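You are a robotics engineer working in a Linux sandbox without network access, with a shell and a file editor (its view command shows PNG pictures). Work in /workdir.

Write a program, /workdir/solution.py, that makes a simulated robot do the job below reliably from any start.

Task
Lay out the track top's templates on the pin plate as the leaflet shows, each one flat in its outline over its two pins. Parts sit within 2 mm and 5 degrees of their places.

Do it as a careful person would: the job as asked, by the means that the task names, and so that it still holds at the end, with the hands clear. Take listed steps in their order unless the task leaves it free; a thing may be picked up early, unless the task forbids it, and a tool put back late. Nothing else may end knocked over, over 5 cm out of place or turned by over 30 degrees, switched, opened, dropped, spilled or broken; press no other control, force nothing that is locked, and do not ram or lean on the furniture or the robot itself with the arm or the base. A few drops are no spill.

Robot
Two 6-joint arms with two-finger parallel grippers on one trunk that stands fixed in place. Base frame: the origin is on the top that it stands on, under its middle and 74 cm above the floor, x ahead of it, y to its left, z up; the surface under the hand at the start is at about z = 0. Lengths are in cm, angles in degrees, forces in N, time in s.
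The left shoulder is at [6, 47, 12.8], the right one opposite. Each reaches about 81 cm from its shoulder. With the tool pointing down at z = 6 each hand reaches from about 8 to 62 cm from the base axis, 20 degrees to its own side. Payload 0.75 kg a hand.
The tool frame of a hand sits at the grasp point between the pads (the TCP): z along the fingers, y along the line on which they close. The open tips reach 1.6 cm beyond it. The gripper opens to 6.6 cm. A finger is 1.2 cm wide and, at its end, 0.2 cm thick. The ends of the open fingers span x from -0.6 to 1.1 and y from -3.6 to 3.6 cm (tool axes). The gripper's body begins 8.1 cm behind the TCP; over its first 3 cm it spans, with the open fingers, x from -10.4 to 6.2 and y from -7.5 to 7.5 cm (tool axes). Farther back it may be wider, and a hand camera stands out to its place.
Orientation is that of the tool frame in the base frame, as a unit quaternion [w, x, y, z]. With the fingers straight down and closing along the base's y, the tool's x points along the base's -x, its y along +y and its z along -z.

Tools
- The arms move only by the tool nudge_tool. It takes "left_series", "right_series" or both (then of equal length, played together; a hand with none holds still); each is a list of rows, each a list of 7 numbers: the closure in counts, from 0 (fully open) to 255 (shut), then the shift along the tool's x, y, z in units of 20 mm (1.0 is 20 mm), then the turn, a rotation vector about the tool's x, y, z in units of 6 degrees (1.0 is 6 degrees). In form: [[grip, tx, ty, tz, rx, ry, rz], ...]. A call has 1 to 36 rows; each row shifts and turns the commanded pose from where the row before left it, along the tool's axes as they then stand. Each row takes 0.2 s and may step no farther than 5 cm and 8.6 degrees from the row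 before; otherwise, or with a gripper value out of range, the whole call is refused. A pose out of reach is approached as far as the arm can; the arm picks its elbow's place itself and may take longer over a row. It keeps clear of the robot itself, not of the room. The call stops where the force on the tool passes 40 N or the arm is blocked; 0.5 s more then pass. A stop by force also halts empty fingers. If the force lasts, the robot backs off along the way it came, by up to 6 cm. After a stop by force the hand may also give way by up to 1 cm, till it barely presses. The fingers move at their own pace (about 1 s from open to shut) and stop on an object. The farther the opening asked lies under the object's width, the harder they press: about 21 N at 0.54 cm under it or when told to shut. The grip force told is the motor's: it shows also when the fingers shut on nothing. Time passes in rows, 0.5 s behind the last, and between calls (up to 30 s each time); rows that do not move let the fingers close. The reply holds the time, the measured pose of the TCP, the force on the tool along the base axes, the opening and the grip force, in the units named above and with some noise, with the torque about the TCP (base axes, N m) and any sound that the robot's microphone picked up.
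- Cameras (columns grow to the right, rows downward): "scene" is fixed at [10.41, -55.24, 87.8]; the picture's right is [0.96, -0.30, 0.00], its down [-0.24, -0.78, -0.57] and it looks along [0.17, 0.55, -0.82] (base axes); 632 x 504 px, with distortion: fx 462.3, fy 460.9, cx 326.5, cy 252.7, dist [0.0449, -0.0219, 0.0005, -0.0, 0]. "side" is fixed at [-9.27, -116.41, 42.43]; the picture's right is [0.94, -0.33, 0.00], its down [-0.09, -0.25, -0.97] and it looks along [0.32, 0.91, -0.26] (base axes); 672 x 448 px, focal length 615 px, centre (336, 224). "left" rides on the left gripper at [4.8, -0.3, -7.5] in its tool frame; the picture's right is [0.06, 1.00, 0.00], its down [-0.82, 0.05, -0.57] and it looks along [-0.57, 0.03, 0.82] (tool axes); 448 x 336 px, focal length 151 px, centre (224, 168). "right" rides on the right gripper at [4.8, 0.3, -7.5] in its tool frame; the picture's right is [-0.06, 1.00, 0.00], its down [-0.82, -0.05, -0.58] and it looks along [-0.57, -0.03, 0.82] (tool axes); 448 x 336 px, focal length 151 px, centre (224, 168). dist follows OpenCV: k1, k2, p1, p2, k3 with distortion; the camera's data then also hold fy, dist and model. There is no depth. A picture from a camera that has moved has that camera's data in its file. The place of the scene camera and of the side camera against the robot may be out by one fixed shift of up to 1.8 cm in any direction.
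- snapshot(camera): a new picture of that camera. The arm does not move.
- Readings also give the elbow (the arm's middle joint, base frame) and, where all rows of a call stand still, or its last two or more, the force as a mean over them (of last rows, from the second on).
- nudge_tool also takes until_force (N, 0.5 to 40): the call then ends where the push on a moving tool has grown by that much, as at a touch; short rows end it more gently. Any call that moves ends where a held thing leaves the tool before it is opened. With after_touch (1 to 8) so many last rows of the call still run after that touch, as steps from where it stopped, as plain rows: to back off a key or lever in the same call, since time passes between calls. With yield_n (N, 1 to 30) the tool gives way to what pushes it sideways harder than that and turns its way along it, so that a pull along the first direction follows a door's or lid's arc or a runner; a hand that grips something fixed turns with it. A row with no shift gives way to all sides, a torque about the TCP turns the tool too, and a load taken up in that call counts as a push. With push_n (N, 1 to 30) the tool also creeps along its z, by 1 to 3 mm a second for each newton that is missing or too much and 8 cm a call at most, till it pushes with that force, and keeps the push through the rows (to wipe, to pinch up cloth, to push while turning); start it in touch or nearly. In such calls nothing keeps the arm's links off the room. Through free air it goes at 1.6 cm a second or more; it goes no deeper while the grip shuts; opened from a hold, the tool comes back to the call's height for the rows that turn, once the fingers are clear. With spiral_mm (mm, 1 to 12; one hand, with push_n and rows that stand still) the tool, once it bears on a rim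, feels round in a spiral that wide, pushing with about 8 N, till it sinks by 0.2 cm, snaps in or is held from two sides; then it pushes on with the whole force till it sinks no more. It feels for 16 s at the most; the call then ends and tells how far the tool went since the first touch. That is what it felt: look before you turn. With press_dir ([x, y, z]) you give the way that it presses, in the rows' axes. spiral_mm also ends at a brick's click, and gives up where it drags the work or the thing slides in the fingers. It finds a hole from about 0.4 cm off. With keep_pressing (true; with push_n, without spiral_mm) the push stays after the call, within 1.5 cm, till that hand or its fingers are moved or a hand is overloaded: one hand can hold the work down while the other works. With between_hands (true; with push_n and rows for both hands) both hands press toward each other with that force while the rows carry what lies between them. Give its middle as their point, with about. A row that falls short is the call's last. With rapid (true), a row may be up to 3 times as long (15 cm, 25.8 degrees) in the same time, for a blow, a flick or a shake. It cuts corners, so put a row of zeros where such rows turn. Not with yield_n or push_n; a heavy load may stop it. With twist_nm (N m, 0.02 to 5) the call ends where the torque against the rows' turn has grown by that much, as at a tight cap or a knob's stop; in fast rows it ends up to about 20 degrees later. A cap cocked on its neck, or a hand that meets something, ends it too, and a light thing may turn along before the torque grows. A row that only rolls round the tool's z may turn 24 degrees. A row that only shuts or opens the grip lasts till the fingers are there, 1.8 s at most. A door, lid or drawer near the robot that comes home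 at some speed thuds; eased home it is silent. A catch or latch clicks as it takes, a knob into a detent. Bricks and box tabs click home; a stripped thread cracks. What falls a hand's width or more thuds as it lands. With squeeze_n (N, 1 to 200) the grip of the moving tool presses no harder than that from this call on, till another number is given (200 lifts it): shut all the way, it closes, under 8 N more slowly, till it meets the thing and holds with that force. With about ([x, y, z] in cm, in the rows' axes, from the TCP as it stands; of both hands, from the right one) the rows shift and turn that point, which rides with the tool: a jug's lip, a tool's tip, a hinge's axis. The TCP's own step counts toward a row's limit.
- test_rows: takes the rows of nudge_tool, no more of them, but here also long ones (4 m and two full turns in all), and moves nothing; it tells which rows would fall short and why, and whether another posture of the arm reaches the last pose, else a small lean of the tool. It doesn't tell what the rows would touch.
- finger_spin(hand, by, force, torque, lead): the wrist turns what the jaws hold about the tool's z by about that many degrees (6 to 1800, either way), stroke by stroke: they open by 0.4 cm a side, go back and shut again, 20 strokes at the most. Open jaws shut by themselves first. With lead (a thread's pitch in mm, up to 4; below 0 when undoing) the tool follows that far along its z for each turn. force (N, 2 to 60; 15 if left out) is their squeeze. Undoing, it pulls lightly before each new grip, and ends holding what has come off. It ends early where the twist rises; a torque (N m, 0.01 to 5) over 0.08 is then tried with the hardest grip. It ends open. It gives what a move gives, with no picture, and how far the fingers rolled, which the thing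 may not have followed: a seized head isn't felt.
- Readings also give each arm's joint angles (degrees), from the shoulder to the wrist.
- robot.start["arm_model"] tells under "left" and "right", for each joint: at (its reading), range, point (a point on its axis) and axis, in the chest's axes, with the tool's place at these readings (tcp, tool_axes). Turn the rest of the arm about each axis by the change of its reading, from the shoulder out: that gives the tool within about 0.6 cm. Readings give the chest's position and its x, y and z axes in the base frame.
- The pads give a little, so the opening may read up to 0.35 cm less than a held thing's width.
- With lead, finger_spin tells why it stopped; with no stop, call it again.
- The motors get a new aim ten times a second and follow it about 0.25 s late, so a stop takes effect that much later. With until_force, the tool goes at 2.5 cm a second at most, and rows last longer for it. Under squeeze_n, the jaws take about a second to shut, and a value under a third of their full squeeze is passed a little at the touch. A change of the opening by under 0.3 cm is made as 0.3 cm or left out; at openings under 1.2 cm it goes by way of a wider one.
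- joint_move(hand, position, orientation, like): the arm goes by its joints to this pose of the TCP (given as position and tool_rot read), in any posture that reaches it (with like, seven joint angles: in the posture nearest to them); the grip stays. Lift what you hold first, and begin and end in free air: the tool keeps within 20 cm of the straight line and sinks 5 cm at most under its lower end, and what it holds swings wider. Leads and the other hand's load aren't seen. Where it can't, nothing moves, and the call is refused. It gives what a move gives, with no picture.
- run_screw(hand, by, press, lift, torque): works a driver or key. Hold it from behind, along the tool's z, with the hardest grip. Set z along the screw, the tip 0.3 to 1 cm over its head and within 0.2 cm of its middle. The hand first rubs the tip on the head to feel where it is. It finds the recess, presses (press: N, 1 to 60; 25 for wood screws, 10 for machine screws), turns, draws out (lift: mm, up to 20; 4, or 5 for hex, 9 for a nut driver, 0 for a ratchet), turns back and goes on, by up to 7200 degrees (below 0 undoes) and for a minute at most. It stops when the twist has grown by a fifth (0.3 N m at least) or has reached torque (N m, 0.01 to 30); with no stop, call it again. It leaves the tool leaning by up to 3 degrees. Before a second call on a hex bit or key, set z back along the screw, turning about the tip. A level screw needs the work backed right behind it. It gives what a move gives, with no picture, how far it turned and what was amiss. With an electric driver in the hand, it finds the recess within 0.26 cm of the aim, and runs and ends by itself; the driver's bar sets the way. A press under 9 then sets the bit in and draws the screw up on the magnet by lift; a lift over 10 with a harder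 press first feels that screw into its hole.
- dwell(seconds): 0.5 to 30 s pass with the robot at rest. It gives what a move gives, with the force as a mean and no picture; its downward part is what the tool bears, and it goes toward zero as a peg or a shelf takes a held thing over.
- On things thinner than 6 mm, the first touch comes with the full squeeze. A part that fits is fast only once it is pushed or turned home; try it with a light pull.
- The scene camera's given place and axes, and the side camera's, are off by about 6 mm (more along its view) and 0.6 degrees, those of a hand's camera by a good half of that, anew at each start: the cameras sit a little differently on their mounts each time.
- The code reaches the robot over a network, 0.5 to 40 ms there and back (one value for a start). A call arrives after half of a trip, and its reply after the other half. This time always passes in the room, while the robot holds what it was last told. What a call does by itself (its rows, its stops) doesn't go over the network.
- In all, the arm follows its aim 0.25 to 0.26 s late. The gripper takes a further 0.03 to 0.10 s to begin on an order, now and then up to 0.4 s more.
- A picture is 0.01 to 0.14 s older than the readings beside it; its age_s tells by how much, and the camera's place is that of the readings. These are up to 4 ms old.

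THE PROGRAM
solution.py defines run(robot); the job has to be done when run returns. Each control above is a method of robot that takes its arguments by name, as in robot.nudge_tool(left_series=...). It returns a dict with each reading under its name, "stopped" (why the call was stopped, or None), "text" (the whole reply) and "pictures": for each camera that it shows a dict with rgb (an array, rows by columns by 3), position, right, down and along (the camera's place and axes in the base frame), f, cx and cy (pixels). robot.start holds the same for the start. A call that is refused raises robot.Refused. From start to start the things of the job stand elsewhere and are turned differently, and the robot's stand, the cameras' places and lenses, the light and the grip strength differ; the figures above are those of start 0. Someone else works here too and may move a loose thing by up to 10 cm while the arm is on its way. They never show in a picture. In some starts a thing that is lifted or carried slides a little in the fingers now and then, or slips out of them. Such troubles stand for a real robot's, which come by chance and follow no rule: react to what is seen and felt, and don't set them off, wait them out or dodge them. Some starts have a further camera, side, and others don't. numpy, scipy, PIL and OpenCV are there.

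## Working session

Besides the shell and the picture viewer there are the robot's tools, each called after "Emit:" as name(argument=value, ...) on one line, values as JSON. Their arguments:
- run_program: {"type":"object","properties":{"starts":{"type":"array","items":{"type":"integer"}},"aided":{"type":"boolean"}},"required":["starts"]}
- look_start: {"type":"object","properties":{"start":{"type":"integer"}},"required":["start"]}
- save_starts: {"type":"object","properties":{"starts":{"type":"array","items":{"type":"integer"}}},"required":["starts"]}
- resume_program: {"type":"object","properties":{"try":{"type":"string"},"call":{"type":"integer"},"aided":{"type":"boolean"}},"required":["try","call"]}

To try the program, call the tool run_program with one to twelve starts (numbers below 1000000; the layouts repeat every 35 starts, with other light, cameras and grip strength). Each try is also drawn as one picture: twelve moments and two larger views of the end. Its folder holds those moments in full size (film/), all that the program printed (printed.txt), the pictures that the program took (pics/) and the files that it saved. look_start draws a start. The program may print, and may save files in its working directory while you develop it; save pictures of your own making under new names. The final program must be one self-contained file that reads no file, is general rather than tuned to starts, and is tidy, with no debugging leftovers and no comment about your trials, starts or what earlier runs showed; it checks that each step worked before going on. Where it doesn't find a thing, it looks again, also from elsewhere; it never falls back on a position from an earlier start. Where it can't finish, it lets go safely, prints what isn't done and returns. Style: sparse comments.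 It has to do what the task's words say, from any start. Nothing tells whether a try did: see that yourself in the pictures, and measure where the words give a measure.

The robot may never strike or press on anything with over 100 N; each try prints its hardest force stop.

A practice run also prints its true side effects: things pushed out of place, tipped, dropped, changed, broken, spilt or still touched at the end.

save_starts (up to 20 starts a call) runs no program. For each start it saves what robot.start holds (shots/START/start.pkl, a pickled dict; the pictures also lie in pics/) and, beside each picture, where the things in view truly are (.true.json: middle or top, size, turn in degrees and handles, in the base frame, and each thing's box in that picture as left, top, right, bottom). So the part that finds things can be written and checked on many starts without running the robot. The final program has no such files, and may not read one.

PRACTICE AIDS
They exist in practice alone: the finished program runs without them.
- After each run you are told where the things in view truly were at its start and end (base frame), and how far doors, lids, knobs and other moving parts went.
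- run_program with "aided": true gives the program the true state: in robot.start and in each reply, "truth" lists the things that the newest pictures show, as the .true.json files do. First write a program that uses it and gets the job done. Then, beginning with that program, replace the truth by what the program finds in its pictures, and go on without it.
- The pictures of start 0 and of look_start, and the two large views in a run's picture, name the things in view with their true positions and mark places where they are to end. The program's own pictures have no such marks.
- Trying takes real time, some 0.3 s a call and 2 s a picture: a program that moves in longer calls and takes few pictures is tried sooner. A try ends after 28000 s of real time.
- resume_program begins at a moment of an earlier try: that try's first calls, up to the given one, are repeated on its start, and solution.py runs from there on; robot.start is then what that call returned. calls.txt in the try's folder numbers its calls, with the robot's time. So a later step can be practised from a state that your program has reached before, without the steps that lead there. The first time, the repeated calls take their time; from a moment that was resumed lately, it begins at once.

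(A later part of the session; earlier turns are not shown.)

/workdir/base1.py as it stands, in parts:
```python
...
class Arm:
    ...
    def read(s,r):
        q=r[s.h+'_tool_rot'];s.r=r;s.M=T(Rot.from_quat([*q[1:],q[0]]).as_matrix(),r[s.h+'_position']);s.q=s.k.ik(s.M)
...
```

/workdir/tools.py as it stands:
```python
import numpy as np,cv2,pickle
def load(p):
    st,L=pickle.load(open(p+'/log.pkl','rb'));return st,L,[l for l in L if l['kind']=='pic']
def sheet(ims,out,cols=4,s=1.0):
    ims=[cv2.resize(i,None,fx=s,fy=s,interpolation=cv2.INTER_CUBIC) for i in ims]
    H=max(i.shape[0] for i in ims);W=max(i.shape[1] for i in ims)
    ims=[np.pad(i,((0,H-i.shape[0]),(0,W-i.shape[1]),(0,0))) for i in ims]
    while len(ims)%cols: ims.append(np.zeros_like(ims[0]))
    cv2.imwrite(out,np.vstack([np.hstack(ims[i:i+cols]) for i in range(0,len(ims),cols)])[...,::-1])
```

```bash
cd /workdir && python3 - <<'EOF'
import pickle,json,glob,numpy as np,collections
N=collections.defaultdict(list)
ch=[]
for s in range(35):
    st=pickle.load(open(f'shots/{s}/start.pkl','rb'));ch.append(st['chest position']+[st['arm_model']['left']['point'][1][i] for i in range(3)]+st['left_position']+st['right_position'])
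    seen=set()
    for f in glob.glob(f'shots/{s}/pics/*.true.json'):
        for t in json.load(open(f))['things']:
            if 'template' not in t['name'] and t['name'] not in seen: seen.add(t['name']);N[t['name']].append(t['centre']+t['size']+[t['yaw']])
np.set_printoptions(precision=2,suppress=True,linewidth=200)
print(np.min(ch,0),np.max(ch,0))
for k,v in N.items(): print(k,len(v),np.min(v,0),np.max(v,0))
EOF
grep -E "hood" t2.txt | head -40; awk '{print}' t2.txt | python3 -c "
import sys,re
for l in sys.stdin:
    e=[float(x) for x in re.search(r'\[(.*)\]',l).group(1).split()]
    if max(map(abs,e))>1.5: print(l.strip())
" | sort -t'c' -k2 | awk '{for(i=1;i<=NF;i++) if(\$i==\"sc\") print \$(i+1), \$0}' 2>/dev/null | head -0;  python3 - <<'EOF'
import re
L=[]
for l in open('/workdir/t2.txt'):
    e=[float(x) for x in re.search(r'\[(.*)\]',l).group(1).split()]
    if max(map(abs,e))>1.5: L.append((float(re.search(r'sc (\S+)',l).group(1)),l.strip()))
print(len(L))
for s,l in sorted(L)[::-1][:25]: print(l)
EOF
```

```text
[ -0.02  -0.02  12.78   6.    47.     0.    27.4    9.61  22.16  27.77 -15.9   22.02] [ 0.02  0.02 12.82  6.   47.    0.   43.24 31.46 32.   35.29 -3.37 27.77]
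pin plate 35 [ 26.    0.5   1.9  30.4  20.    2.  -90. ] [ 31.    5.5   1.9  30.4  20.    2.  -90. ]
lay plan board 35 [ 31.2   0.5   0.5  78.   32.    0.9 -90. ] [ 36.2   5.5   0.5  78.   32.    0.9 -90. ]
lay plan leaflet 35 [ 58.7 -11.5  13.3  42.   19.3  26.5 -91. ] [ 64.9  12.6  13.3  42.   19.3  26.5 -88. ]
0 right hood  right hood  426 sc 0.70 sh 0.84 next 0.64 72 [ 0.01 -0.02  0.05] yaw 92.8 tilt 15.8/16 0.13
0 right hood  right hood  595 sc 0.76 sh 0.84 next 0.65 70 [ 0.11 -0.05  0.02] yaw 92.6 tilt 15.4/16 0.12
0 right hood  right hood  495 sc 0.76 sh 0.87 next 0.69 68 [ 0.04 -0.02  0.02] yaw 92.0 tilt 15.8/16 0.12
0 right hood  right hood  1948 sc 0.75 sh 0.87 next 0.66 67 [ 0.07  0.04 -0.08] yaw 91.5 tilt 15.5/16 0.13
0 right hood  right hood  1924 sc 0.66 sh 0.78 next 0.40 54 [ 0.12 -0.18  0.14] yaw 91.3 tilt 17.0/16 0.15
0 right hood  right hood  672 sc 0.88 sh 1.00 next 0.77 17 [ 0.56  1.06 -0.03] yaw -110.4 tilt 7.1/16 0.14
0 right hood  right hood  1425 sc 0.85 sh 0.91 next 0.72 96 [ 0.12 -0.05 -0.01] yaw 91.7 tilt 16.4/16 0.12
0 right hood  right hood  1629 sc 0.86 sh 0.90 next 0.60 95 [ 0.14 -0.05  0.01] yaw 91.7 tilt 16.6/16 0.14
0 right hood  right hood  1811 sc 0.87 sh 0.94 next 0.63 97 [ 0.12 -0.04  0.04] yaw 91.9 tilt 15.9/16 0.12
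0 right hood  right hood  2153 sc 0.85 sh 0.92 next 0.62 98 [ 0.08 -0.08  0.07] yaw 91.5 tilt 16.6/16 0.14
0 right hood  right hood  2318 sc 0.84 sh 0.90 next 0.62 96 [ 0.11 -0.05  0.1 ] yaw 91.7 tilt 16.7/16 0.14
0 right hood  right hood  3297 sc 0.84 sh 0.90 next 0.55 96 [ 0.07 -0.04  0.05] yaw 91.6 tilt 16.2/16 0.15
0 left hood   left hood   581 sc 0.84 sh 0.93 next 0.77 76 [-0.03  0.1  -0.06] yaw 89.7 tilt 0.6/0 0.14
0 left hood   left hood   736 sc 0.83 sh 0.90 next 0.79 70 [-0.1   0.11 -0.02] yaw 89.0 tilt 0.2/0 0.15
0 left hood   left hood   661 sc 0.80 sh 0.90 next 0.78 71 [-0.12  0.07 -0.01] yaw 89.1 tilt 0.7/0 0.14
0 left hood   left hood   1434 sc 0.89 sh 0.94 next 0.76 101 [-0.05  0.08 -0.1 ] yaw 90.0 tilt 1.3/0 0.16
0 left hood   left hood   1740 sc 0.89 sh 0.94 next 0.68 102 [-0.05  0.07 -0.09] yaw 90.0 tilt 1.5/0 0.17
0 left hood   left hood   1973 sc 0.88 sh 0.92 next 0.57 97 [-0.08  0.08 -0.05] yaw 90.1 tilt 1.0/0 0.16
0 left hood   left hood   2147 sc 0.87 sh 0.93 next 0.68 102 [-0.04  0.08 -0.  ] yaw 89.9 tilt 0.3/0 0.14
0 left hood   left hood   2264 sc 0.84 sh 0.92 next 0.65 101 [-0.04  0.1  -0.02] yaw 89.9 tilt 0.1/0 0.16
0 left hood   left hood   2925 sc 0.78 sh 0.85 next 0.59 78 [-0.05  0.06 -0.01] yaw 89.8 tilt 0.1/0 0.17
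0 left hood   left hood   2275 sc 0.84 sh 0.87 next 0.71 60 [-0.09  0.12  0.03] yaw 89.8 tilt 1.0/0 0.16
0 left hood   left hood   2499 sc 0.86 sh 0.91 next 0.73 60 [-0.04  0.05  0.07] yaw 89.8 tilt 1.1/0 0.16
0 left hood   left hood   3559 sc 0.82 sh 0.88 next 0.61 56 [-0.07 -0.    0.13] yaw 89.5 tilt 1.4/0 0.15
0 left hood   left hood   2095 sc 0.86 sh 0.94 next 0.62 103 [-0.07  0.07 -0.07] yaw 90.1 tilt 0.9/0 0.15
0 right hood  hem band    393 sc 0.28 sh 0.53 next 0.27 40 [13.6   1.95 -0.86] yaw -71.4 tilt 11.6/0 0.15
0 left hood   left hood   2204 sc 0.85 sh 0.95 next 0.57 104 [-0.08  0.02 -0.11] yaw 89.9 tilt 0.5/0 0.16
0 left hood   hem band    541 sc 0.28 sh 0.56 next 0.28 42 [13.27  2.34 -0.7 ] yaw 8.3 tilt 12.2/0 0.15
0 left hood   left hood   3214 sc 0.81 sh 0.89 next 0.52 83 [-0.06  0.04 -0.03] yaw 89.9 tilt 0.6/0 0.15
9 right hood  right hood  495 sc 0.77 sh 0.90 next 0.75 83 [-0.04 -0.08 -0.09] yaw 89.4 tilt 0.3/0 0.15
9 right hood  right hood  650 sc 0.82 sh 0.94 next 0.76 89 [-0.08 -0.08 -0.07] yaw 90.1 tilt 1.1/0 0.16
9 right hood  right hood  537 sc 0.77 sh 0.90 next 0.75 78 [ 0.09 -0.07 -0.14] yaw 89.4 tilt 1.2/0 0.13
9 right hood  right hood  1361 sc 0.86 sh 0.92 next 0.62 88 [-0.08 -0.08 -0.09] yaw 90.2 tilt 0.7/0 0.17
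9 right hood  right hood  1381 sc 0.84 sh 0.93 next 0.65 79 [-0.1 -0.2  0.2] yaw 90.5 tilt 1.4/0 0.15
9 right hood  right hood  1141 sc 0.63 sh 0.74 next 0.45 51 [-0.1  -0.04 -0.08] yaw 90.0 tilt 0.3/0 0.15
9 right hood  right hood  1587 sc 0.91 sh 0.96 next 0.72 101 [-0.07 -0.04 -0.09] yaw 90.1 tilt 0.4/0 0.16
9 right hood  right hood  1784 sc 0.91 sh 0.96 next 0.66 103 [-0.09 -0.07 -0.07] yaw 90.1 tilt 0.1/0 0.15
9 right hood  right hood  2077 sc 0.89 sh 0.94 next 0.76 96 [-0.14 -0.05 -0.05] yaw 90.1 tilt 0.2/0 0.16
9 right hood  right hood  2701 sc 0.86 sh 0.89 next 0.57 98 [-0.13 -0.1  -0.07] yaw 90.1 tilt 2.1/0 0.16
9 right hood  right hood  2943 sc 0.86 sh 0.89 next 0.54 98 [-0.11 -0.09 -0.06] yaw 90.0 tilt 1.8/0 0.16
14
0 left front  left front  269 sc 0.69 sh 0.81 next 0.53 46 [ 2.76  0.11 -0.  ] yaw -81.0 tilt 21.4/0 0.16
5 sleeve      sleeve      971 sc 0.64 sh 0.70 next 0.60 16 [-1.22  1.87 -0.03] yaw 21.0 tilt 11.3/0 0.08
5 pocket      pocket      224 sc 0.63 sh 0.80 next 0.27 49 [-1.91 -0.24  1.24] yaw 1.4 tilt 19.7/18 0.07
5 left hood   hem band    177 sc 0.33 sh 0.63 next 0.31 43 [14.78 -4.57 -0.54] yaw -7.4 tilt 14.7/0 0.15
5 left hood   hem band    180 sc 0.32 sh 0.56 next 0.28 40 [14.97 -4.55 -0.39] yaw -5.8 tilt 7.3/0 0.15
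0 right hood  hem band    393 sc 0.28 sh 0.53 next 0.27 40 [13.6   1.95 -0.86] yaw -71.4 tilt 11.6/0 0.15
0 left hood   hem band    541 sc 0.28 sh 0.56 next 0.28 42 [13.27  2.34 -0.7 ] yaw 8.3 tilt 12.2/0 0.15
0 pocket      hem band    391 sc 0.26 sh 0.49 next 0.23 23 [13.87 -3.5  -0.68] yaw -104.7 tilt 8.5/0 0.07
0 hem band    hem band    152 sc 0.13 sh 0.41 next 0.13 38 [11.74 -1.3  -0.95] yaw 78.8 tilt 15.1/0 0.09
0 collar      collar      163 sc 0.13 sh 0.40 next 0.10 32 [11.66 10.23 -0.89] yaw -178.3 tilt 11.4/0 0.05
0 hem band    hem band    303 sc 0.12 sh 0.31 next 0.12 32 [13.22 -6.71 -0.9 ] yaw 88.2 tilt 2.7/0 0.08
0 hem band    hem band    219 sc 0.08 sh 0.27 next 0.08 28 [11.38 -6.62 -0.94] yaw 87.0 tilt 13.5/0 0.08
9 back        back        1769 sc 0.00 sh 0.00 next 0.00 0 [ 0.72  1.86 -0.  ] yaw 6.0 tilt 0.0/0 0.03
5 hem band    hem band    363 sc 0.00 sh 0.00 next 0.00 0 [-3.9   2.13  0.  ] yaw -41.0 tilt 0.0/0 0.03
```

Emit:
run_program(starts=[0], aided=true)

```text
start 0: the program ran to its end; ended at 535 s after 363 calls; force stops 0; side effects: none; picture: runs/008_start0/film.png
truly, at the start (base frame, cm): back template middle [26.7, 25.2, 1.9], turned 99.0 degrees; left front template middle [26.1, -28.5, 1.9], turned 93.0 degrees; right front template middle [23.2, 40.5, 1.7], turned 31.0 degrees; sleeve template middle [45.8, 21.6, 1.9], turned -72.0 degrees; sleeve template middle [20.7, -37.1, 1.9], turned 158.0 degrees; left hood template middle [39.0, -21.8, 1.9], turned -80.0 degrees; right hood template middle [38.1, 39.7, 1.9], turned 64.0 degrees; pocket template middle [47.1, 35.5, 1.9], turned 33.0 degrees; pocket template middle [42.0, -34.3, 1.9], turned 162.0 degrees; collar template middle [50.4, -30.0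, 1.9], turned 85.0 degrees; hem band template middle [47.5, -9.1, 1.9], turned 1.0 degrees; pin plate middle [31.0, 0.5, 1.9], turned -90.0 degrees; lay plan board middle [36.2, 0.5, 0.5], turned -90.0 degrees; lay plan leaflet middle [63.9, 0.7, 13.3], turned -91.0 degrees
truly, at the end (base frame, cm): back template middle [34.8, 6.6, 3.1], turned -90.0 degrees; left front template middle [34.8, 12.7, 3.1], turned -90.0 degrees; right front template middle [34.8, 0.5, 3.1], turned -90.0 degrees; sleeve template middle [34.8, -4.8, 3.1], turned -90.0 degrees; sleeve template middle [34.8, -10.2, 3.1], turned 90.0 degrees; left hood template middle [39.0, -21.8, 1.9], turned -80.0 degrees; right hood template middle [38.1, 39.7, 1.9], turned 64.0 degrees; pocket template middle [47.1, 35.5, 1.9], turned 33.0 degrees; pocket template middle [42.0, -34.3, 1.9], turned 162.0 degrees; collar template middle [50.4, -30.0, 1.9], turned 85.0 degrees; hem band template middle [47.5, -9.1, 1.9], turned 1.0 degrees; ribbon reel middle [36.7, -71.0, 1.0], turned -75.0 degrees
] plan sleeve [39.03  6.13 -0.02] yaw 31.7 tilt 3.6 29 -> 804.12 left gyaw 0 lean 0 REST [-16.   0.   0.] yaw 0.0 tilt 0.0
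the sleeve is out of reach
[274 358s] plan sleeve [  3.78 -10.73   2.09] yaw 179.7 tilt 2.1 42 -> 0.00 right gyaw 0 lean 0 outer sleeve
the sleeve is not where it was
[278 367s] plan sleeve [39.27  6.15  0.05] yaw 31.4 tilt 6.5 28 -> 851.25 left gyaw 0 lean 0 REST [-16.   0.   0.] yaw 0.0 tilt 0.0
the sleeve is out of reach
[286 382s] plan sleeve [  3.79 -10.67   2.09] yaw 179.8 tilt 2.0 43 -> 0.00 right gyaw 0 lean 0 outer sleeve
the sleeve is not where it was
[290 390s] plan sleeve [38.37  5.86  0.06] yaw -169.9 tilt 6.0 25 -> 829.86 left gyaw 0 lean 0 REST [-16.   0.   0.] yaw 0.0 tilt 0.0
the sleeve is out of reach
[298 405s] plan sleeve [  3.78 -10.68   2.09] yaw 179.9 tilt 1.2 46 -> 0.00 right gyaw 0 lean 0 outer sleeve
the sleeve is not where it was
[302 414s] plan sleeve [38.55  5.95  0.13] yaw -169.9 tilt 6.8 29 -> 849.36 left gyaw 0 lean 0 REST [-16.   0.   0.] yaw 0.0 tilt 0.0
the sleeve is out of reach
[310 428s] plan sleeve [  3.78 -10.68   2.13] yaw -179.9 tilt 1.1 44 -> 0.00 right gyaw 0 lean 0 outer sleeve
the sleeve is not where it was
[314 436s] plan sleeve [39.34  6.26  0.09] yaw 31.6 tilt 6.6 28 -> 848.93 left gyaw 0 lean 0 REST [-16.   0.   0.] yaw 0.0 tilt 0.0
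the sleeve is out of reach
[322 451s] plan sleeve [  3.75 -10.64   2.07] yaw 179.6 tilt 3.6 42 -> 0.01 right gyaw 0 lean 0 outer sleeve
the sleeve is not where it was
[326 460s] plan sleeve [39.31  6.3   0.03] yaw 31.6 tilt 7.6 29 -> 852.86 left gyaw 0 lean 0 REST [-16.   0.   0.] yaw 0.0 tilt 0.0
the sleeve is out of reach
[334 474s] plan sleeve [  3.79 -10.69   2.1 ] yaw 179.9 tilt 1.3 45 -> 0.00 right gyaw 0 lean 0 outer sleeve
the sleeve is not where it was
[338 482s] plan sleeve [39.12  6.11 -0.02] yaw 31.3 tilt 2.3 30 -> 804.78 left gyaw 0 lean 0 REST [-16.   0.   0.] yaw 0.0 tilt 0.0
the sleeve is out of reach
[346 498s] plan sleeve [  3.77 -10.68   2.12] yaw -179.9 tilt 1.3 43 -> 0.00 right gyaw 0 lean 0 outer sleeve
the sleeve is not where it was
[350 506s] plan sleeve [38.39  5.89  0.09] yaw -170.3 tilt 1.9 26 -> 797.96 left gyaw 0 lean 0 REST [-16.   0.   0.] yaw 0.0 tilt 0.0
the sleeve is out of reach
[358 521s] plan sleeve [  3.76 -10.66   2.1 ] yaw 179.8 tilt 2.0 43 -> 0.00 right gyaw 0 lean 0 outer sleeve
the sleeve is not where it was
not done: ['outer sleeve', 'right hood', 'left hood', 'first pocket', 'second pocket', 'hem band', 'collar']
```

```bash
cd /workdir && head -150 runs/008_start0/printed.txt | cut -c1-190; ls -la runs/008_start0
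```

```text
[5 6s] learn right 421 0.97 [-0.6  -0.89  0.73]
[7 8s] learn right 443 1.00 [-0.11  0.06  0.03]
[9 12s] learn right 382 0.98 [ 0.35  0.14 -0.  ]
[11 15s] learn right 475 1.00 [ 0.01  0.03 -0.02]
[13 18s] learn right 315 0.96 [ 0.01 -0.02 -0.03]
[15 23s] learn right 441 0.98 [ 0.   -0.   -0.02]
[17 27s] learn right 475 0.99 [-0.02  0.04 -0.  ]
[23 39s] [ -0.4   -0.12   0.13   1.28   1.13   2.2   -0.     0.01   0.01  -0.15   0.21  -0.46 -30.59  -0.67  -0.02]
[26 48s] learn left 425 0.95 [-0.53  0.18  0.71]
[28 50s] learn left 473 1.00 [-0.16  0.05  0.  ]
[30 53s] learn left 347 1.00 [0.18 0.04 0.03]
[32 57s] learn left 493 0.99 [ 0.02  0.07 -0.04]
[34 59s] learn left 399 0.99 [ 0.02 -0.06 -0.06]
[36 65s] learn left 429 0.97 [-0.04 -0.01  0.02]
[38 68s] learn left 512 1.00 [-0.04 -0.03 -0.  ]
[44 81s] loose hem band [16.5  -9.66  0.91] yaw 90.4 tilt 0.6 108
[44 81s] loose left hood [  7.87 -22.3    1.05] yaw 10.0 tilt 0.6 94
[44 81s] loose pocket [ 11.   -34.87   0.96] yaw -109.2 tilt 1.6 44
[44 81s] loose collar [ 19.21 -30.62   1.38] yaw -4.8 tilt 6.0 57
[44 81s] loose sleeve [-10.37 -37.62   0.97] yaw -112.2 tilt 0.8 78
[44 81s] loose sleeve [41.62  8.23  0.21] yaw -167.9 tilt 10.7 22
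[44 81s] loose left front [ -5.   -29.02   1.  ] yaw -176.9 tilt 0.3 118
[44 81s] loose right hood [ 7.18 38.85  1.05] yaw 155.8 tilt 17.0 73
[44 81s] loose right front [-7.79 39.7   0.82] yaw 122.1 tilt 9.5 54
[44 81s] loose sleeve [14.85 21.08  0.83] yaw 17.9 tilt 0.5 104
[44 81s] loose back [-4.44 24.66  1.03] yaw -170.7 tilt 1.3 146
[44 81s] loose pocket [16.03 34.98  0.93] yaw 122.0 tilt 0.9 41
[44 81s] [ -0.41  -0.39   0.19   1.6    1.73  -0.72  -0.     0.     0.     0.05  -0.02  -0.3  -30.27  -0.34  -0.05]
[44 81s] plan back [-4.44 24.66  1.03] yaw -170.7 tilt 1.3 146 -> 0.00 left gyaw 0 lean 0 back
[55 94s] picked width 1.12 held dev [-1.04  0.15 -0.14] [0.02 0.03 0.21]
[57 100s]   aim 3.7 at [-0.08  0.13  3.19] [ 0.5  0.6 -0.1] miss 0.16 slid 0.06 fit 94 0.91 corr [-0.04  0.01 -0.05] F [-4.8, 6.4, -1.8]
[59 101s]   aim 2.2 at [-0.01 -0.07  2.16] [ 0.2 -0.   0.2] miss 0.08 slid 0.05 fit 97 0.94 corr [-0.02  0.02 -0.01] F [0.7, -1.3, 1.0]
[61 102s]   aim 1.5 at [-0.06 -0.03  1.47] [ 0.7 -0.2  0.2] miss 0.08 slid 0.03 fit 96 0.94 corr [-0.01 -0.   -0.02] F [1.4, -3.1, 1.7]
[63 102s]   aim 1.1 at [ 0.12 -0.02  1.17] [-0.3 -0.3 -0.3] miss 0.12 slid 0.04 fit 97 0.95 corr [-0.03  0.01 -0.01] F [0.4, -2.4, 2.6]
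[65 103s]   aim 1.1 at [ 0.02 -0.06  1.06] [-0.  -0.2  0.1] miss 0.07 slid 0.03 fit 95 0.93 corr [-0.04 -0.   -0.02] F [-0.2, 0.1, 0.9]
[67 104s]   aim 0.5 at [-0.02  0.03  0.43] [ 0.8 -0.1  0.1] miss 0.04 slid 0.02 fit 94 0.92 corr [-0.04 -0.01 -0.03] F [0.5, -2.0, 1.6]
[69 105s]   aim -0.1 at [ 0.02 -0.02  0.1 ] [ 0.4 -0.   0.1] miss 0.04 slid 0.14 fit 92 0.90 corr [-0.04 -0.   -0.03] F [1.4, -2.3, 11.8]
[73 107s] is_laid back True [0.02 0.03 0.13] [-1.1  1.5 -0.1] 142 0.87
[73 107s] plan left front [ -5.   -29.02   1.  ] yaw -176.9 tilt 0.3 118 -> 1.60 right gyaw 0 lean 0 REST [-13.8   0.    0. ] yaw 90.0 tilt 0.0
[85 125s] picked width 1.12 held dev [-0.56 -0.2   0.15] [ 0.02 -0.04  0.2 ]
[94 135s] plan left front [-13.8   0.    0. ] yaw 90.0 tilt 0.0 1000 -> 0.00 left gyaw 180 lean 0 left front
[106 153s] picked width 1.12 held dev [-0.09  0.25  0.47] [-0.02 -0.02  0.22]
[108 156s]   aim 3.7 at [-0.04  0.16  3.57] [0.8 0.1 0.3] miss 0.18 slid 0.07 fit 50 0.93 corr [-0.06  0.02  0.02] F [4.2, -4.8, -0.8]
[110 157s]   aim 2.2 at [ 0.04 -0.    2.58] [-0.  -0.4 -0.2] miss 0.04 slid 0.05 fit 49 0.91 corr [-0.04  0.02  0.02] F [0.7, -1.3, 2.3]
[112 158s]   aim 1.5 at [-0.06  0.09  1.13] [ 0.1  0.3 -0.1] miss 0.11 slid 0.04 fit 54 0.96 corr [-0.06  0.04 -0.  ] F [0.5, -2.0, 2.2]
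[114 159s]   aim 1.1 at [-0.07  0.1   0.77] [-0.4  0.4 -0.1] miss 0.13 slid 0.03 fit 54 0.93 corr [-0.04  0.05 -0.01] F [-0.3, 0.8, 1.3]
[116 159s]   aim 1.1 at [-0.16  0.09  0.84] [ 0.2  0.1 -0.1] miss 0.19 slid 0.03 fit 52 0.96 corr [-0.06  0.02 -0.  ] F [-3.4, 3.9, -1.1]
[118 160s]   aim 1.1 at [-0.   -0.09  1.18] [ 0.3 -0.1  0.1] miss 0.09 slid 0.04 fit 54 0.96 corr [-0.04  0.04 -0.01] F [-3.6, 3.4, -0.8]
[120 161s]   aim 1.1 at [ 0.17 -0.02  1.18] [ 0.2 -0.1  0.2] miss 0.17 slid 0.03 fit 53 0.91 corr [-0.06  0.03 -0.02] F [0.4, -1.0, 0.2]
[122 162s]   aim 1.1 at [ 0.2  -0.    1.18] [ 0.  -0.1  0.1] miss 0.21 slid 0.02 fit 52 0.90 corr [-0.05  0.04  0.02] F [3.4, -2.6, 0.1]
[124 163s]   aim 1.1 at [-0.05 -0.04  1.01] [ 0.1  0.4 -0.1] miss 0.07 slid 0.02 fit 47 0.89 corr [-0.04  0.06 -0.  ] F [2.9, -4.0, 0.0]
[126 164s]   aim 0.5 at [-0.05 -0.02  0.4 ] [-0.7 -0.1 -0.2] miss 0.06 slid 0.03 fit 49 0.89 corr [-0.08  0.03 -0.02] F [4.4, -2.8, 0.4]
[128 164s]   aim -0.1 at [-0.05 -0.03  0.04] [-0.6 -0.5  0. ] miss 0.06 slid 0.06 fit 48 0.81 corr [-0.05  0.04 -0.03] F [1.0, 0.4, 3.5]
[132 167s] is_laid left front True [-0.06  0.02 -0.03] [-0.1  0.5  0.2] 105 0.96
[132 167s] plan right front [-7.79 39.7   0.82] yaw 122.1 tilt 9.5 54 -> 1.58 left gyaw 0 lean 20 right front
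[144 183s] picked width 1.12 held dev [ 0.18 -0.04  0.23] [ 0.02 -0.02  0.1 ]
[146 188s]   aim 3.7 at [-0.13  0.21  3.38] [ 0.2  1.  -0.1] miss 0.25 slid 0.09 fit 49 0.94 corr [-0.02  0.02 -0.03] F [-2.1, 8.1, -2.0]
[148 189s]   aim 2.2 at [-0.07 -0.05  2.18] [ 0.5 -0.4  0.1] miss 0.09 slid 0.07 fit 50 0.93 corr [-0.03 -0.04  0.02] F [0.8, -2.2, 2.1]
[150 190s]   aim 1.5 at [ 0.09 -0.02  1.51] [-0.4  0.2  0.1] miss 0.10 slid 0.02 fit 50 0.93 corr [-0.05 -0.03  0.  ] F [1.1, -2.1, 1.6]
[152 190s]   aim 1.1 at [0.   0.04 1.03] [-0.1  0.2 -0.1] miss 0.05 slid 0.03 fit 50 0.93 corr [-0.03 -0.04 -0.01] F [0.2, -0.9, 2.7]
[154 191s]   aim 0.5 at [-0.06 -0.02  0.46] [-0.5  0.1 -0.2] miss 0.06 slid 0.03 fit 51 0.93 corr [-0.03 -0.05 -0.02] F [1.6, -2.0, 1.7]
[156 192s]   aim -0.1 at [-0.02 -0.02 -0.  ] [ 0.  -0.5 -0. ] miss 0.03 slid 0.13 fit 53 0.91 corr [-0.05 -0.04  0.02] F [-1.4, 3.6, 4.4]
[160 195s] is_laid right front True [ 0.02 -0.01 -0.01] [-0.1  0.1  0. ] 91 0.91
[160 195s] plan sleeve [14.85 21.08  0.83] yaw 17.9 tilt 0.5 104 -> 0.95 left gyaw 0 lean 10 inner sleeve
[172 205s] picked width 1.12 held dev [ 0.19 -1.01 -0.21] [ 0.15 -0.05  0.22]
[174 208s]   aim 3.7 at [-0.06  0.19  3.15] [0.3 0.4 0.4] miss 0.22 slid 0.04 fit 55 0.93 corr [0.02 0.03 0.01] F [-5.3, 10.5, -1.7]
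[176 209s]   aim 2.2 at [-0.04 -0.07  2.19] [-0.3  0.1  0.1] miss 0.09 slid 0.04 fit 65 0.96 corr [-0.02  0.01 -0.01] F [1.9, -3.8, 1.5]
[178 210s]   aim 1.5 at [-0.11  0.07  1.22] [ 0.5  0.2 -0.1] miss 0.13 slid 0.06 fit 63 0.95 corr [-0.02 -0.02  0.02] F [1.6, -3.7, 1.9]
[180 210s]   aim 1.1 at [-0.03  0.05  0.75] [ 0.2 -0.  -0.3] miss 0.07 slid 0.01 fit 66 0.96 corr [-0.02 -0.02 -0.03] F [3.8, -7.5, 0.9]
[182 211s]   aim 1.1 at [-0.08  0.02  0.74] [-0.3  0.2 -0.1] miss 0.08 slid 0.01 fit 66 0.94 corr [-0.03 -0.04 -0.01] F [-2.8, 4.8, -1.3]
[184 212s]   aim 1.1 at [ 0.08 -0.04  1.52] [-0.3 -0.3  0.2] miss 0.09 slid 0.04 fit 64 0.94 corr [-0.03 -0.04 -0.02] F [-4.9, 11.1, -2.3]
[186 213s]   aim 1.1 at [0.06 0.02 1.3 ] [ 0.3 -0.1  0.4] miss 0.07 slid 0.01 fit 65 0.96 corr [ 0.   -0.04 -0.01] F [-6.2, 11.4, -1.6]
[188 214s]   aim 1.1 at [-0.03 -0.03  0.98] [ 0.4  0.1 -0. ] miss 0.05 slid 0.03 fit 66 0.94 corr [-0.03 -0.03 -0.01] F [3.3, -7.8, 1.8]
[190 214s]   aim 0.5 at [ 0.02 -0.02  0.34] [-0.4  0.6 -0.1] miss 0.04 slid 0.06 fit 63 0.93 corr [-0.02 -0.   -0.04] F [5.2, -13.1, -0.3]
[192 215s]   aim -0.1 at [0.02 0.03 0.05] [-0.5  0.  -0. ] miss 0.04 slid 0.05 fit 65 0.90 corr [-0.04 -0.02 -0.  ] F [3.6, -9.8, 2.1]
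[196 218s] is_laid inner sleeve True [0.03 0.04 0.02] [-0.  -0.1 -0.2] 128 0.98
[196 218s] plan sleeve [-10.37 -37.62   0.97] yaw -112.2 tilt 0.8 78 -> 1.05 right gyaw 0 lean 20 outer sleeve
[208 235s] picked width 1.12 held dev [-0.18 -0.45 -0.02] [-0.06 -0.02  0.12]
[211 244s]   aim 3.7 at [-0.18 -0.    3.25] [-1.1 -2.6 -0.2] miss 0.18 slid 0.20 fit 42 0.56 corr [-0.02  0.01  0.02] F [-5.0, -5.9, -1.4]
[213 245s]   aim 2.2 at [ 0.13 -0.06  1.77] [-1.4 -1.7 -0. ] miss 0.15 slid 0.06 fit 39 0.50 corr [-0.01 -0.02  0.  ] F [5.5, 5.3, 1.6]
the sleeve has slipped
[218 249s] plan sleeve [41.62  8.23  0.21] yaw -167.9 tilt 10.7 22 -> 889.62 left gyaw 0 lean 0 REST [-16.   0.   0.] yaw 0.0 tilt 0.0
the sleeve is out of reach
[226 263s] plan sleeve [  3.82 -10.66   2.09] yaw 179.9 tilt 1.2 44 -> 0.00 right gyaw 0 lean 0 outer sleeve
the sleeve is not where it was
[230 272s] plan sleeve [39.19  6.21 -0.02] yaw 31.6 tilt 2.9 29 -> 812.55 left gyaw 0 lean 0 REST [-16.   0.   0.] yaw 0.0 tilt 0.0
the sleeve is out of reach
[238 287s] plan sleeve [  3.72 -10.73   2.16] yaw -179.8 tilt 1.4 48 -> 0.00 right gyaw 0 lean 0 outer sleeve
the sleeve is not where it was
[242 296s] plan sleeve [39.07  6.08  0.01] yaw 31.3 tilt 3.3 28 -> 811.42 left gyaw 0 lean 0 REST [-16.   0.   0.] yaw 0.0 tilt 0.0
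the sleeve is out of reach
[250 311s] plan sleeve [  3.8  -10.65   2.1 ] yaw 179.8 tilt 3.1 43 -> 0.00 right gyaw 0 lean 0 outer sleeve
the sleeve is not where it was
[254 319s] plan sleeve [38.42  5.87  0.09] yaw -170.0 tilt 0.9 27 -> 789.40 left gyaw 0 lean 0 REST [-16.   0.   0.] yaw 0.0 tilt 0.0
the sleeve is out of reach
[262 334s] plan sleeve [  3.77 -10.68   2.09] yaw 179.6 tilt 2.4 42 -> 0.00 right gyaw 0 lean 0 outer sleeve
the sleeve is not where it was
[266 343s] plan sleeve [39.03  6.13 -0.02] yaw 31.7 tilt 3.6 29 -> 804.12 left gyaw 0 lean 0 REST [-16.   0.   0.] yaw 0.0 tilt 0.0
the sleeve is out of reach
[274 358s] plan sleeve [  3.78 -10.73   2.09] yaw 179.7 tilt 2.1 42 -> 0.00 right gyaw 0 lean 0 outer sleeve
the sleeve is not where it was
[278 367s] plan sleeve [39.27  6.15  0.05] yaw 31.4 tilt 6.5 28 -> 851.25 left gyaw 0 lean 0 REST [-16.   0.   0.] yaw 0.0 tilt 0.0
the sleeve is out of reach
[286 382s] plan sleeve [  3.79 -10.67   2.09] yaw 179.8 tilt 2.0 43 -> 0.00 right gyaw 0 lean 0 outer sleeve
the sleeve is not where it was
[290 390s] plan sleeve [38.37  5.86  0.06] yaw -169.9 tilt 6.0 25 -> 829.86 left gyaw 0 lean 0 REST [-16.   0.   0.] yaw 0.0 tilt 0.0
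the sleeve is out of reach
[298 405s] plan sleeve [  3.78 -10.68   2.09] yaw 179.9 tilt 1.2 46 -> 0.00 right gyaw 0 lean 0 outer sleeve
the sleeve is not where it was
[302 414s] plan sleeve [38.55  5.95  0.13] yaw -169.9 tilt 6.8 29 -> 849.36 left gyaw 0 lean 0 REST [-16.   0.   0.] yaw 0.0 tilt 0.0
the sleeve is out of reach
[310 428s] plan sleeve [  3.78 -10.68   2.13] yaw -179.9 tilt 1.1 44 -> 0.00 right gyaw 0 lean 0 outer sleeve
the sleeve is not where it was
[314 436s] plan sleeve [39.34  6.26  0.09] yaw 31.6 tilt 6.6 28 -> 848.93 left gyaw 0 lean 0 REST [-16.   0.   0.] yaw 0.0 tilt 0.0
the sleeve is out of reach
[322 451s] plan sleeve [  3.75 -10.64   2.07] yaw 179.6 tilt 3.6 42 -> 0.01 right gyaw 0 lean 0 outer sleeve
the sleeve is not where it was
[326 460s] plan sleeve [39.31  6.3   0.03] yaw 31.6 tilt 7.6 29 -> 852.86 left gyaw 0 lean 0 REST [-16.   0.   0.] yaw 0.0 tilt 0.0
the sleeve is out of reach
[334 474s] plan sleeve [  3.79 -10.69   2.1 ] yaw 179.9 tilt 1.3 45 -> 0.00 right gyaw 0 lean 0 outer sleeve
the sleeve is not where it was
[338 482s] plan sleeve [39.12  6.11 -0.02] yaw 31.3 tilt 2.3 30 -> 804.78 left gyaw 0 lean 0 REST [-16.   0.   0.] yaw 0.0 tilt 0.0
the sleeve is out of reach
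[346 498s] plan sleeve [  3.77 -10.68   2.12] yaw -179.9 tilt 1.3 43 -> 0.00 right gyaw 0 lean 0 outer sleeve
the sleeve is not where it was
[350 506s] plan sleeve [38.39  5.89  0.09] yaw -170.3 tilt 1.9 26 -> 797.96 left gyaw 0 lean 0 REST [-16.   0.   0.] yaw 0.0 tilt 0.0
the sleeve is out of reach
[358 521s] plan sleeve [  3.76 -10.66   2.1 ] yaw 179.8 tilt 2.0 43 -> 0.00 right gyaw 0 lean 0 outer sleeve
the sleeve is not where it was
not done: ['outer sleeve', 'right hood', 'left hood', 'first pocket', 'second pocket', 'hem band', 'collar']
total 1224
drwxr-xr-x  4 agent agent    4096 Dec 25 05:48 .
drwxr-xr-x 14 agent agent    4096 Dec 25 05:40 ..
-rw-r--r--  1 agent agent    7921 Jan  1  1970 calls.txt
drwxr-xr-x  2 agent agent    4096 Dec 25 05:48 film
-rw-r--r--  1 agent agent 1151609 Jan  1  1970 film.png
drwxr-xr-x  2 agent agent   12288 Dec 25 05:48 pics
-rw-r--r--  1 agent agent   11833 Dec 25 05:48 printed.txt
-rw-r--r--  1 agent agent   51005 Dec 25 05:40 solution.py
```

View /workdir/runs/008_start0/film.png

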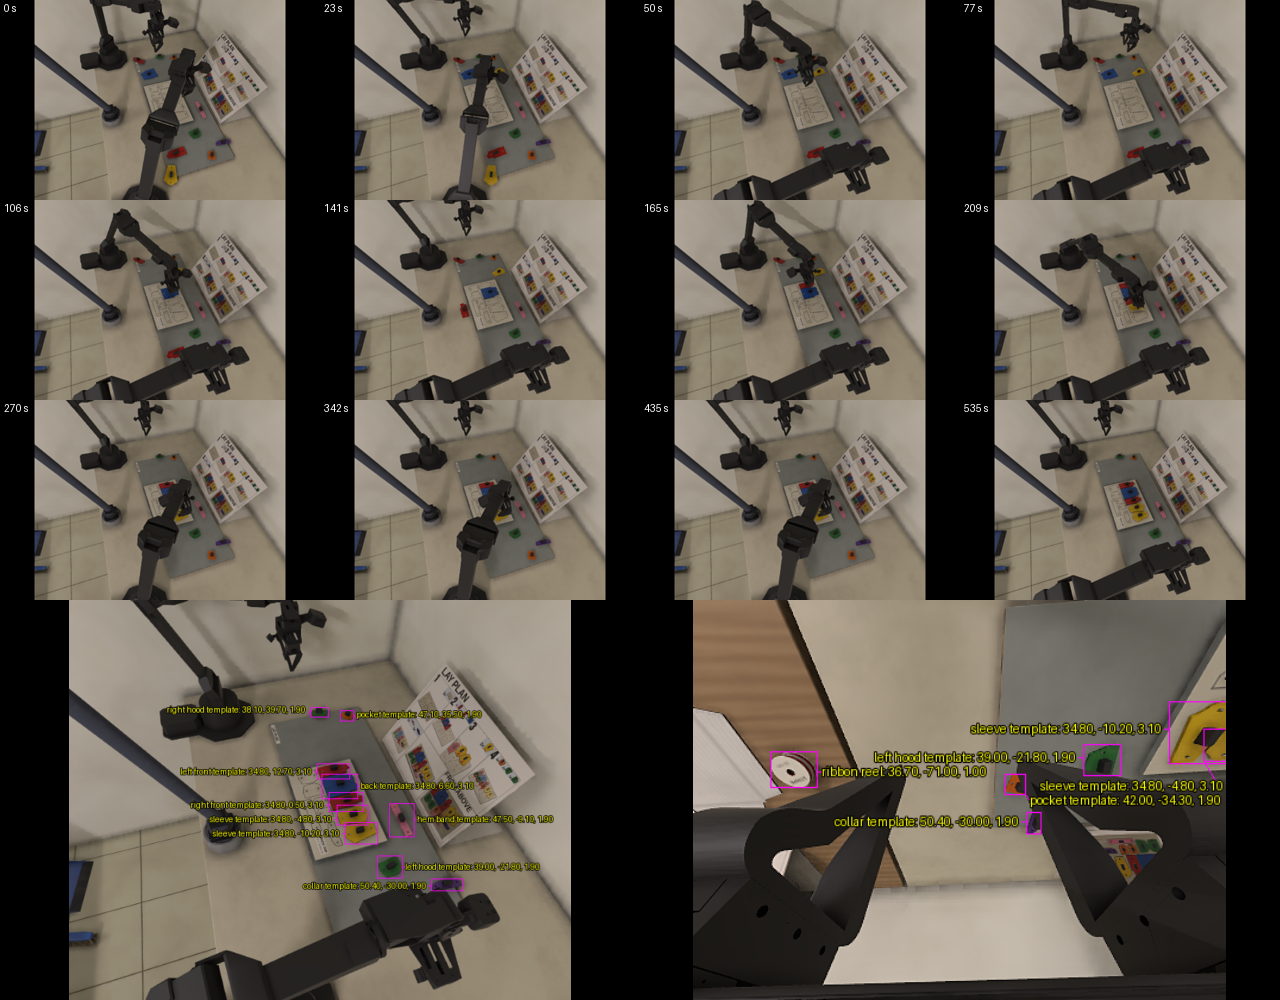

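```bash
cd /workdir && ls runs/008_start0/pics | sed -n '1,12p'; cat runs/008_start0/pics/211_right.json 2>/dev/null | head -30; sed -n '205,218p' runs/008_start0/calls.txt; python3 -c "
from tools import *
import glob
f=sorted(glob.glob('runs/008_start0/pics/*.png'))
n=[int(x.split('/')[-1].split('_')[0]) for x in f]
print(n)
"
```

```text
000_left.json
000_left.png
000_right.json
000_right.png
000_scene.json
000_scene.png
000_side.json
000_side.png
006_right.json
006_right.png
008_right.json
008_right.png
205 232.9 s nudge_tool
206 233.7 s nudge_tool
207 234.6 s nudge_tool
208 234.6 s snapshot
209 242.4 s nudge_tool
210 244.2 s nudge_tool
211 244.2 s snapshot
212 245.0 s nudge_tool
213 245.0 s snapshot
214 245.8 s nudge_tool
215 245.8 s snapshot
216 246.8 s nudge_tool
217 247.5 s nudge_tool
218 248.7 s nudge_tool
[0, 0, 0, 0, 6, 8, 11, 13, 16, 19, 21, 24, 27, 29, 33, 36, 38, 41, 43, 46, 48, 51, 54, 56, 59, 61, 69, 72, 74, 76, 78, 80, 82, 84, 89, 94, 96, 103, 106, 117, 119, 127, 129, 132, 134, 136, 138, 140, 142, 144, 146, 148, 150, 155, 159, 161, 168, 171, 173, 175, 177, 179, 181, 185, 187, 190, 198, 200, 203, 205, 207, 209, 211, 213, 215, 217, 219, 223, 227, 229, 236, 240, 242, 244, 252, 254, 256, 259, 265, 267, 270, 272, 279, 281, 283, 285, 292, 294, 296, 299, 305, 307, 309, 312, 318, 320, 322, 325, 331, 333, 335, 338, 344, 346, 348, 351, 357, 359, 361, 364, 370, 372, 374, 376, 383, 385, 387, 389, 396, 398, 400, 402]
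```

```bash
cd /workdir && python3 - <<'EOF'
p='dev.py';s=open(p).read()
s=s.replace("        REC.append(('start', None, robot.start))","        REC.append(('start', None, strip(robot.start)))")
s=s.replace("REC.append((name, k, r))","REC.append((name, k, strip(r)))")
s=s.replace("class Proxy:","""def strip(r):
    r = dict(r); r['pictures'] = {c: {k: v for k, v in p.items() if k != 'rgb'} for c, p in (r.get('pictures') or {}).items()}
    if not r.get('stopped'): r['text'] = ''
    return r
class Proxy:""")
open(p,'w').write(s)
EOF
cat > see.py <<'EOF'
import sys,glob,cv2,numpy as np
from tools import sheet
def picmap(run):
    f=[x for x in sorted(glob.glob(run+'/pics/*.png'),key=lambda x:int(x.split('/')[-1].split('_')[0])) if not x.split('/')[-1].startswith('000_')]
    calls=[int(l.split()[0]) for l in open(run+'/calls.txt') if 'snapshot' in l]
    return dict(zip(calls,f))
if __name__=='__main__':
    run=glob.glob('runs/'+sys.argv[1]+'*')[0];m=picmap(run);s=float(sys.argv[2])
    ims=[]
    for c in sys.argv[3:]:
        c=min(m,key=lambda k:abs(k-int(c)))
        im=cv2.imread(m[c])[...,::-1].copy();cv2.putText(im,str(c),(4,16),0,.5,(255,0,255));ims.append(im)
    sheet(ims,'v/a.png',min(len(ims),max(1,int(1800/448/s))),s)
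EOF
python3 see.py 008 2 208 211 215 192
```

```text
(no output)
```

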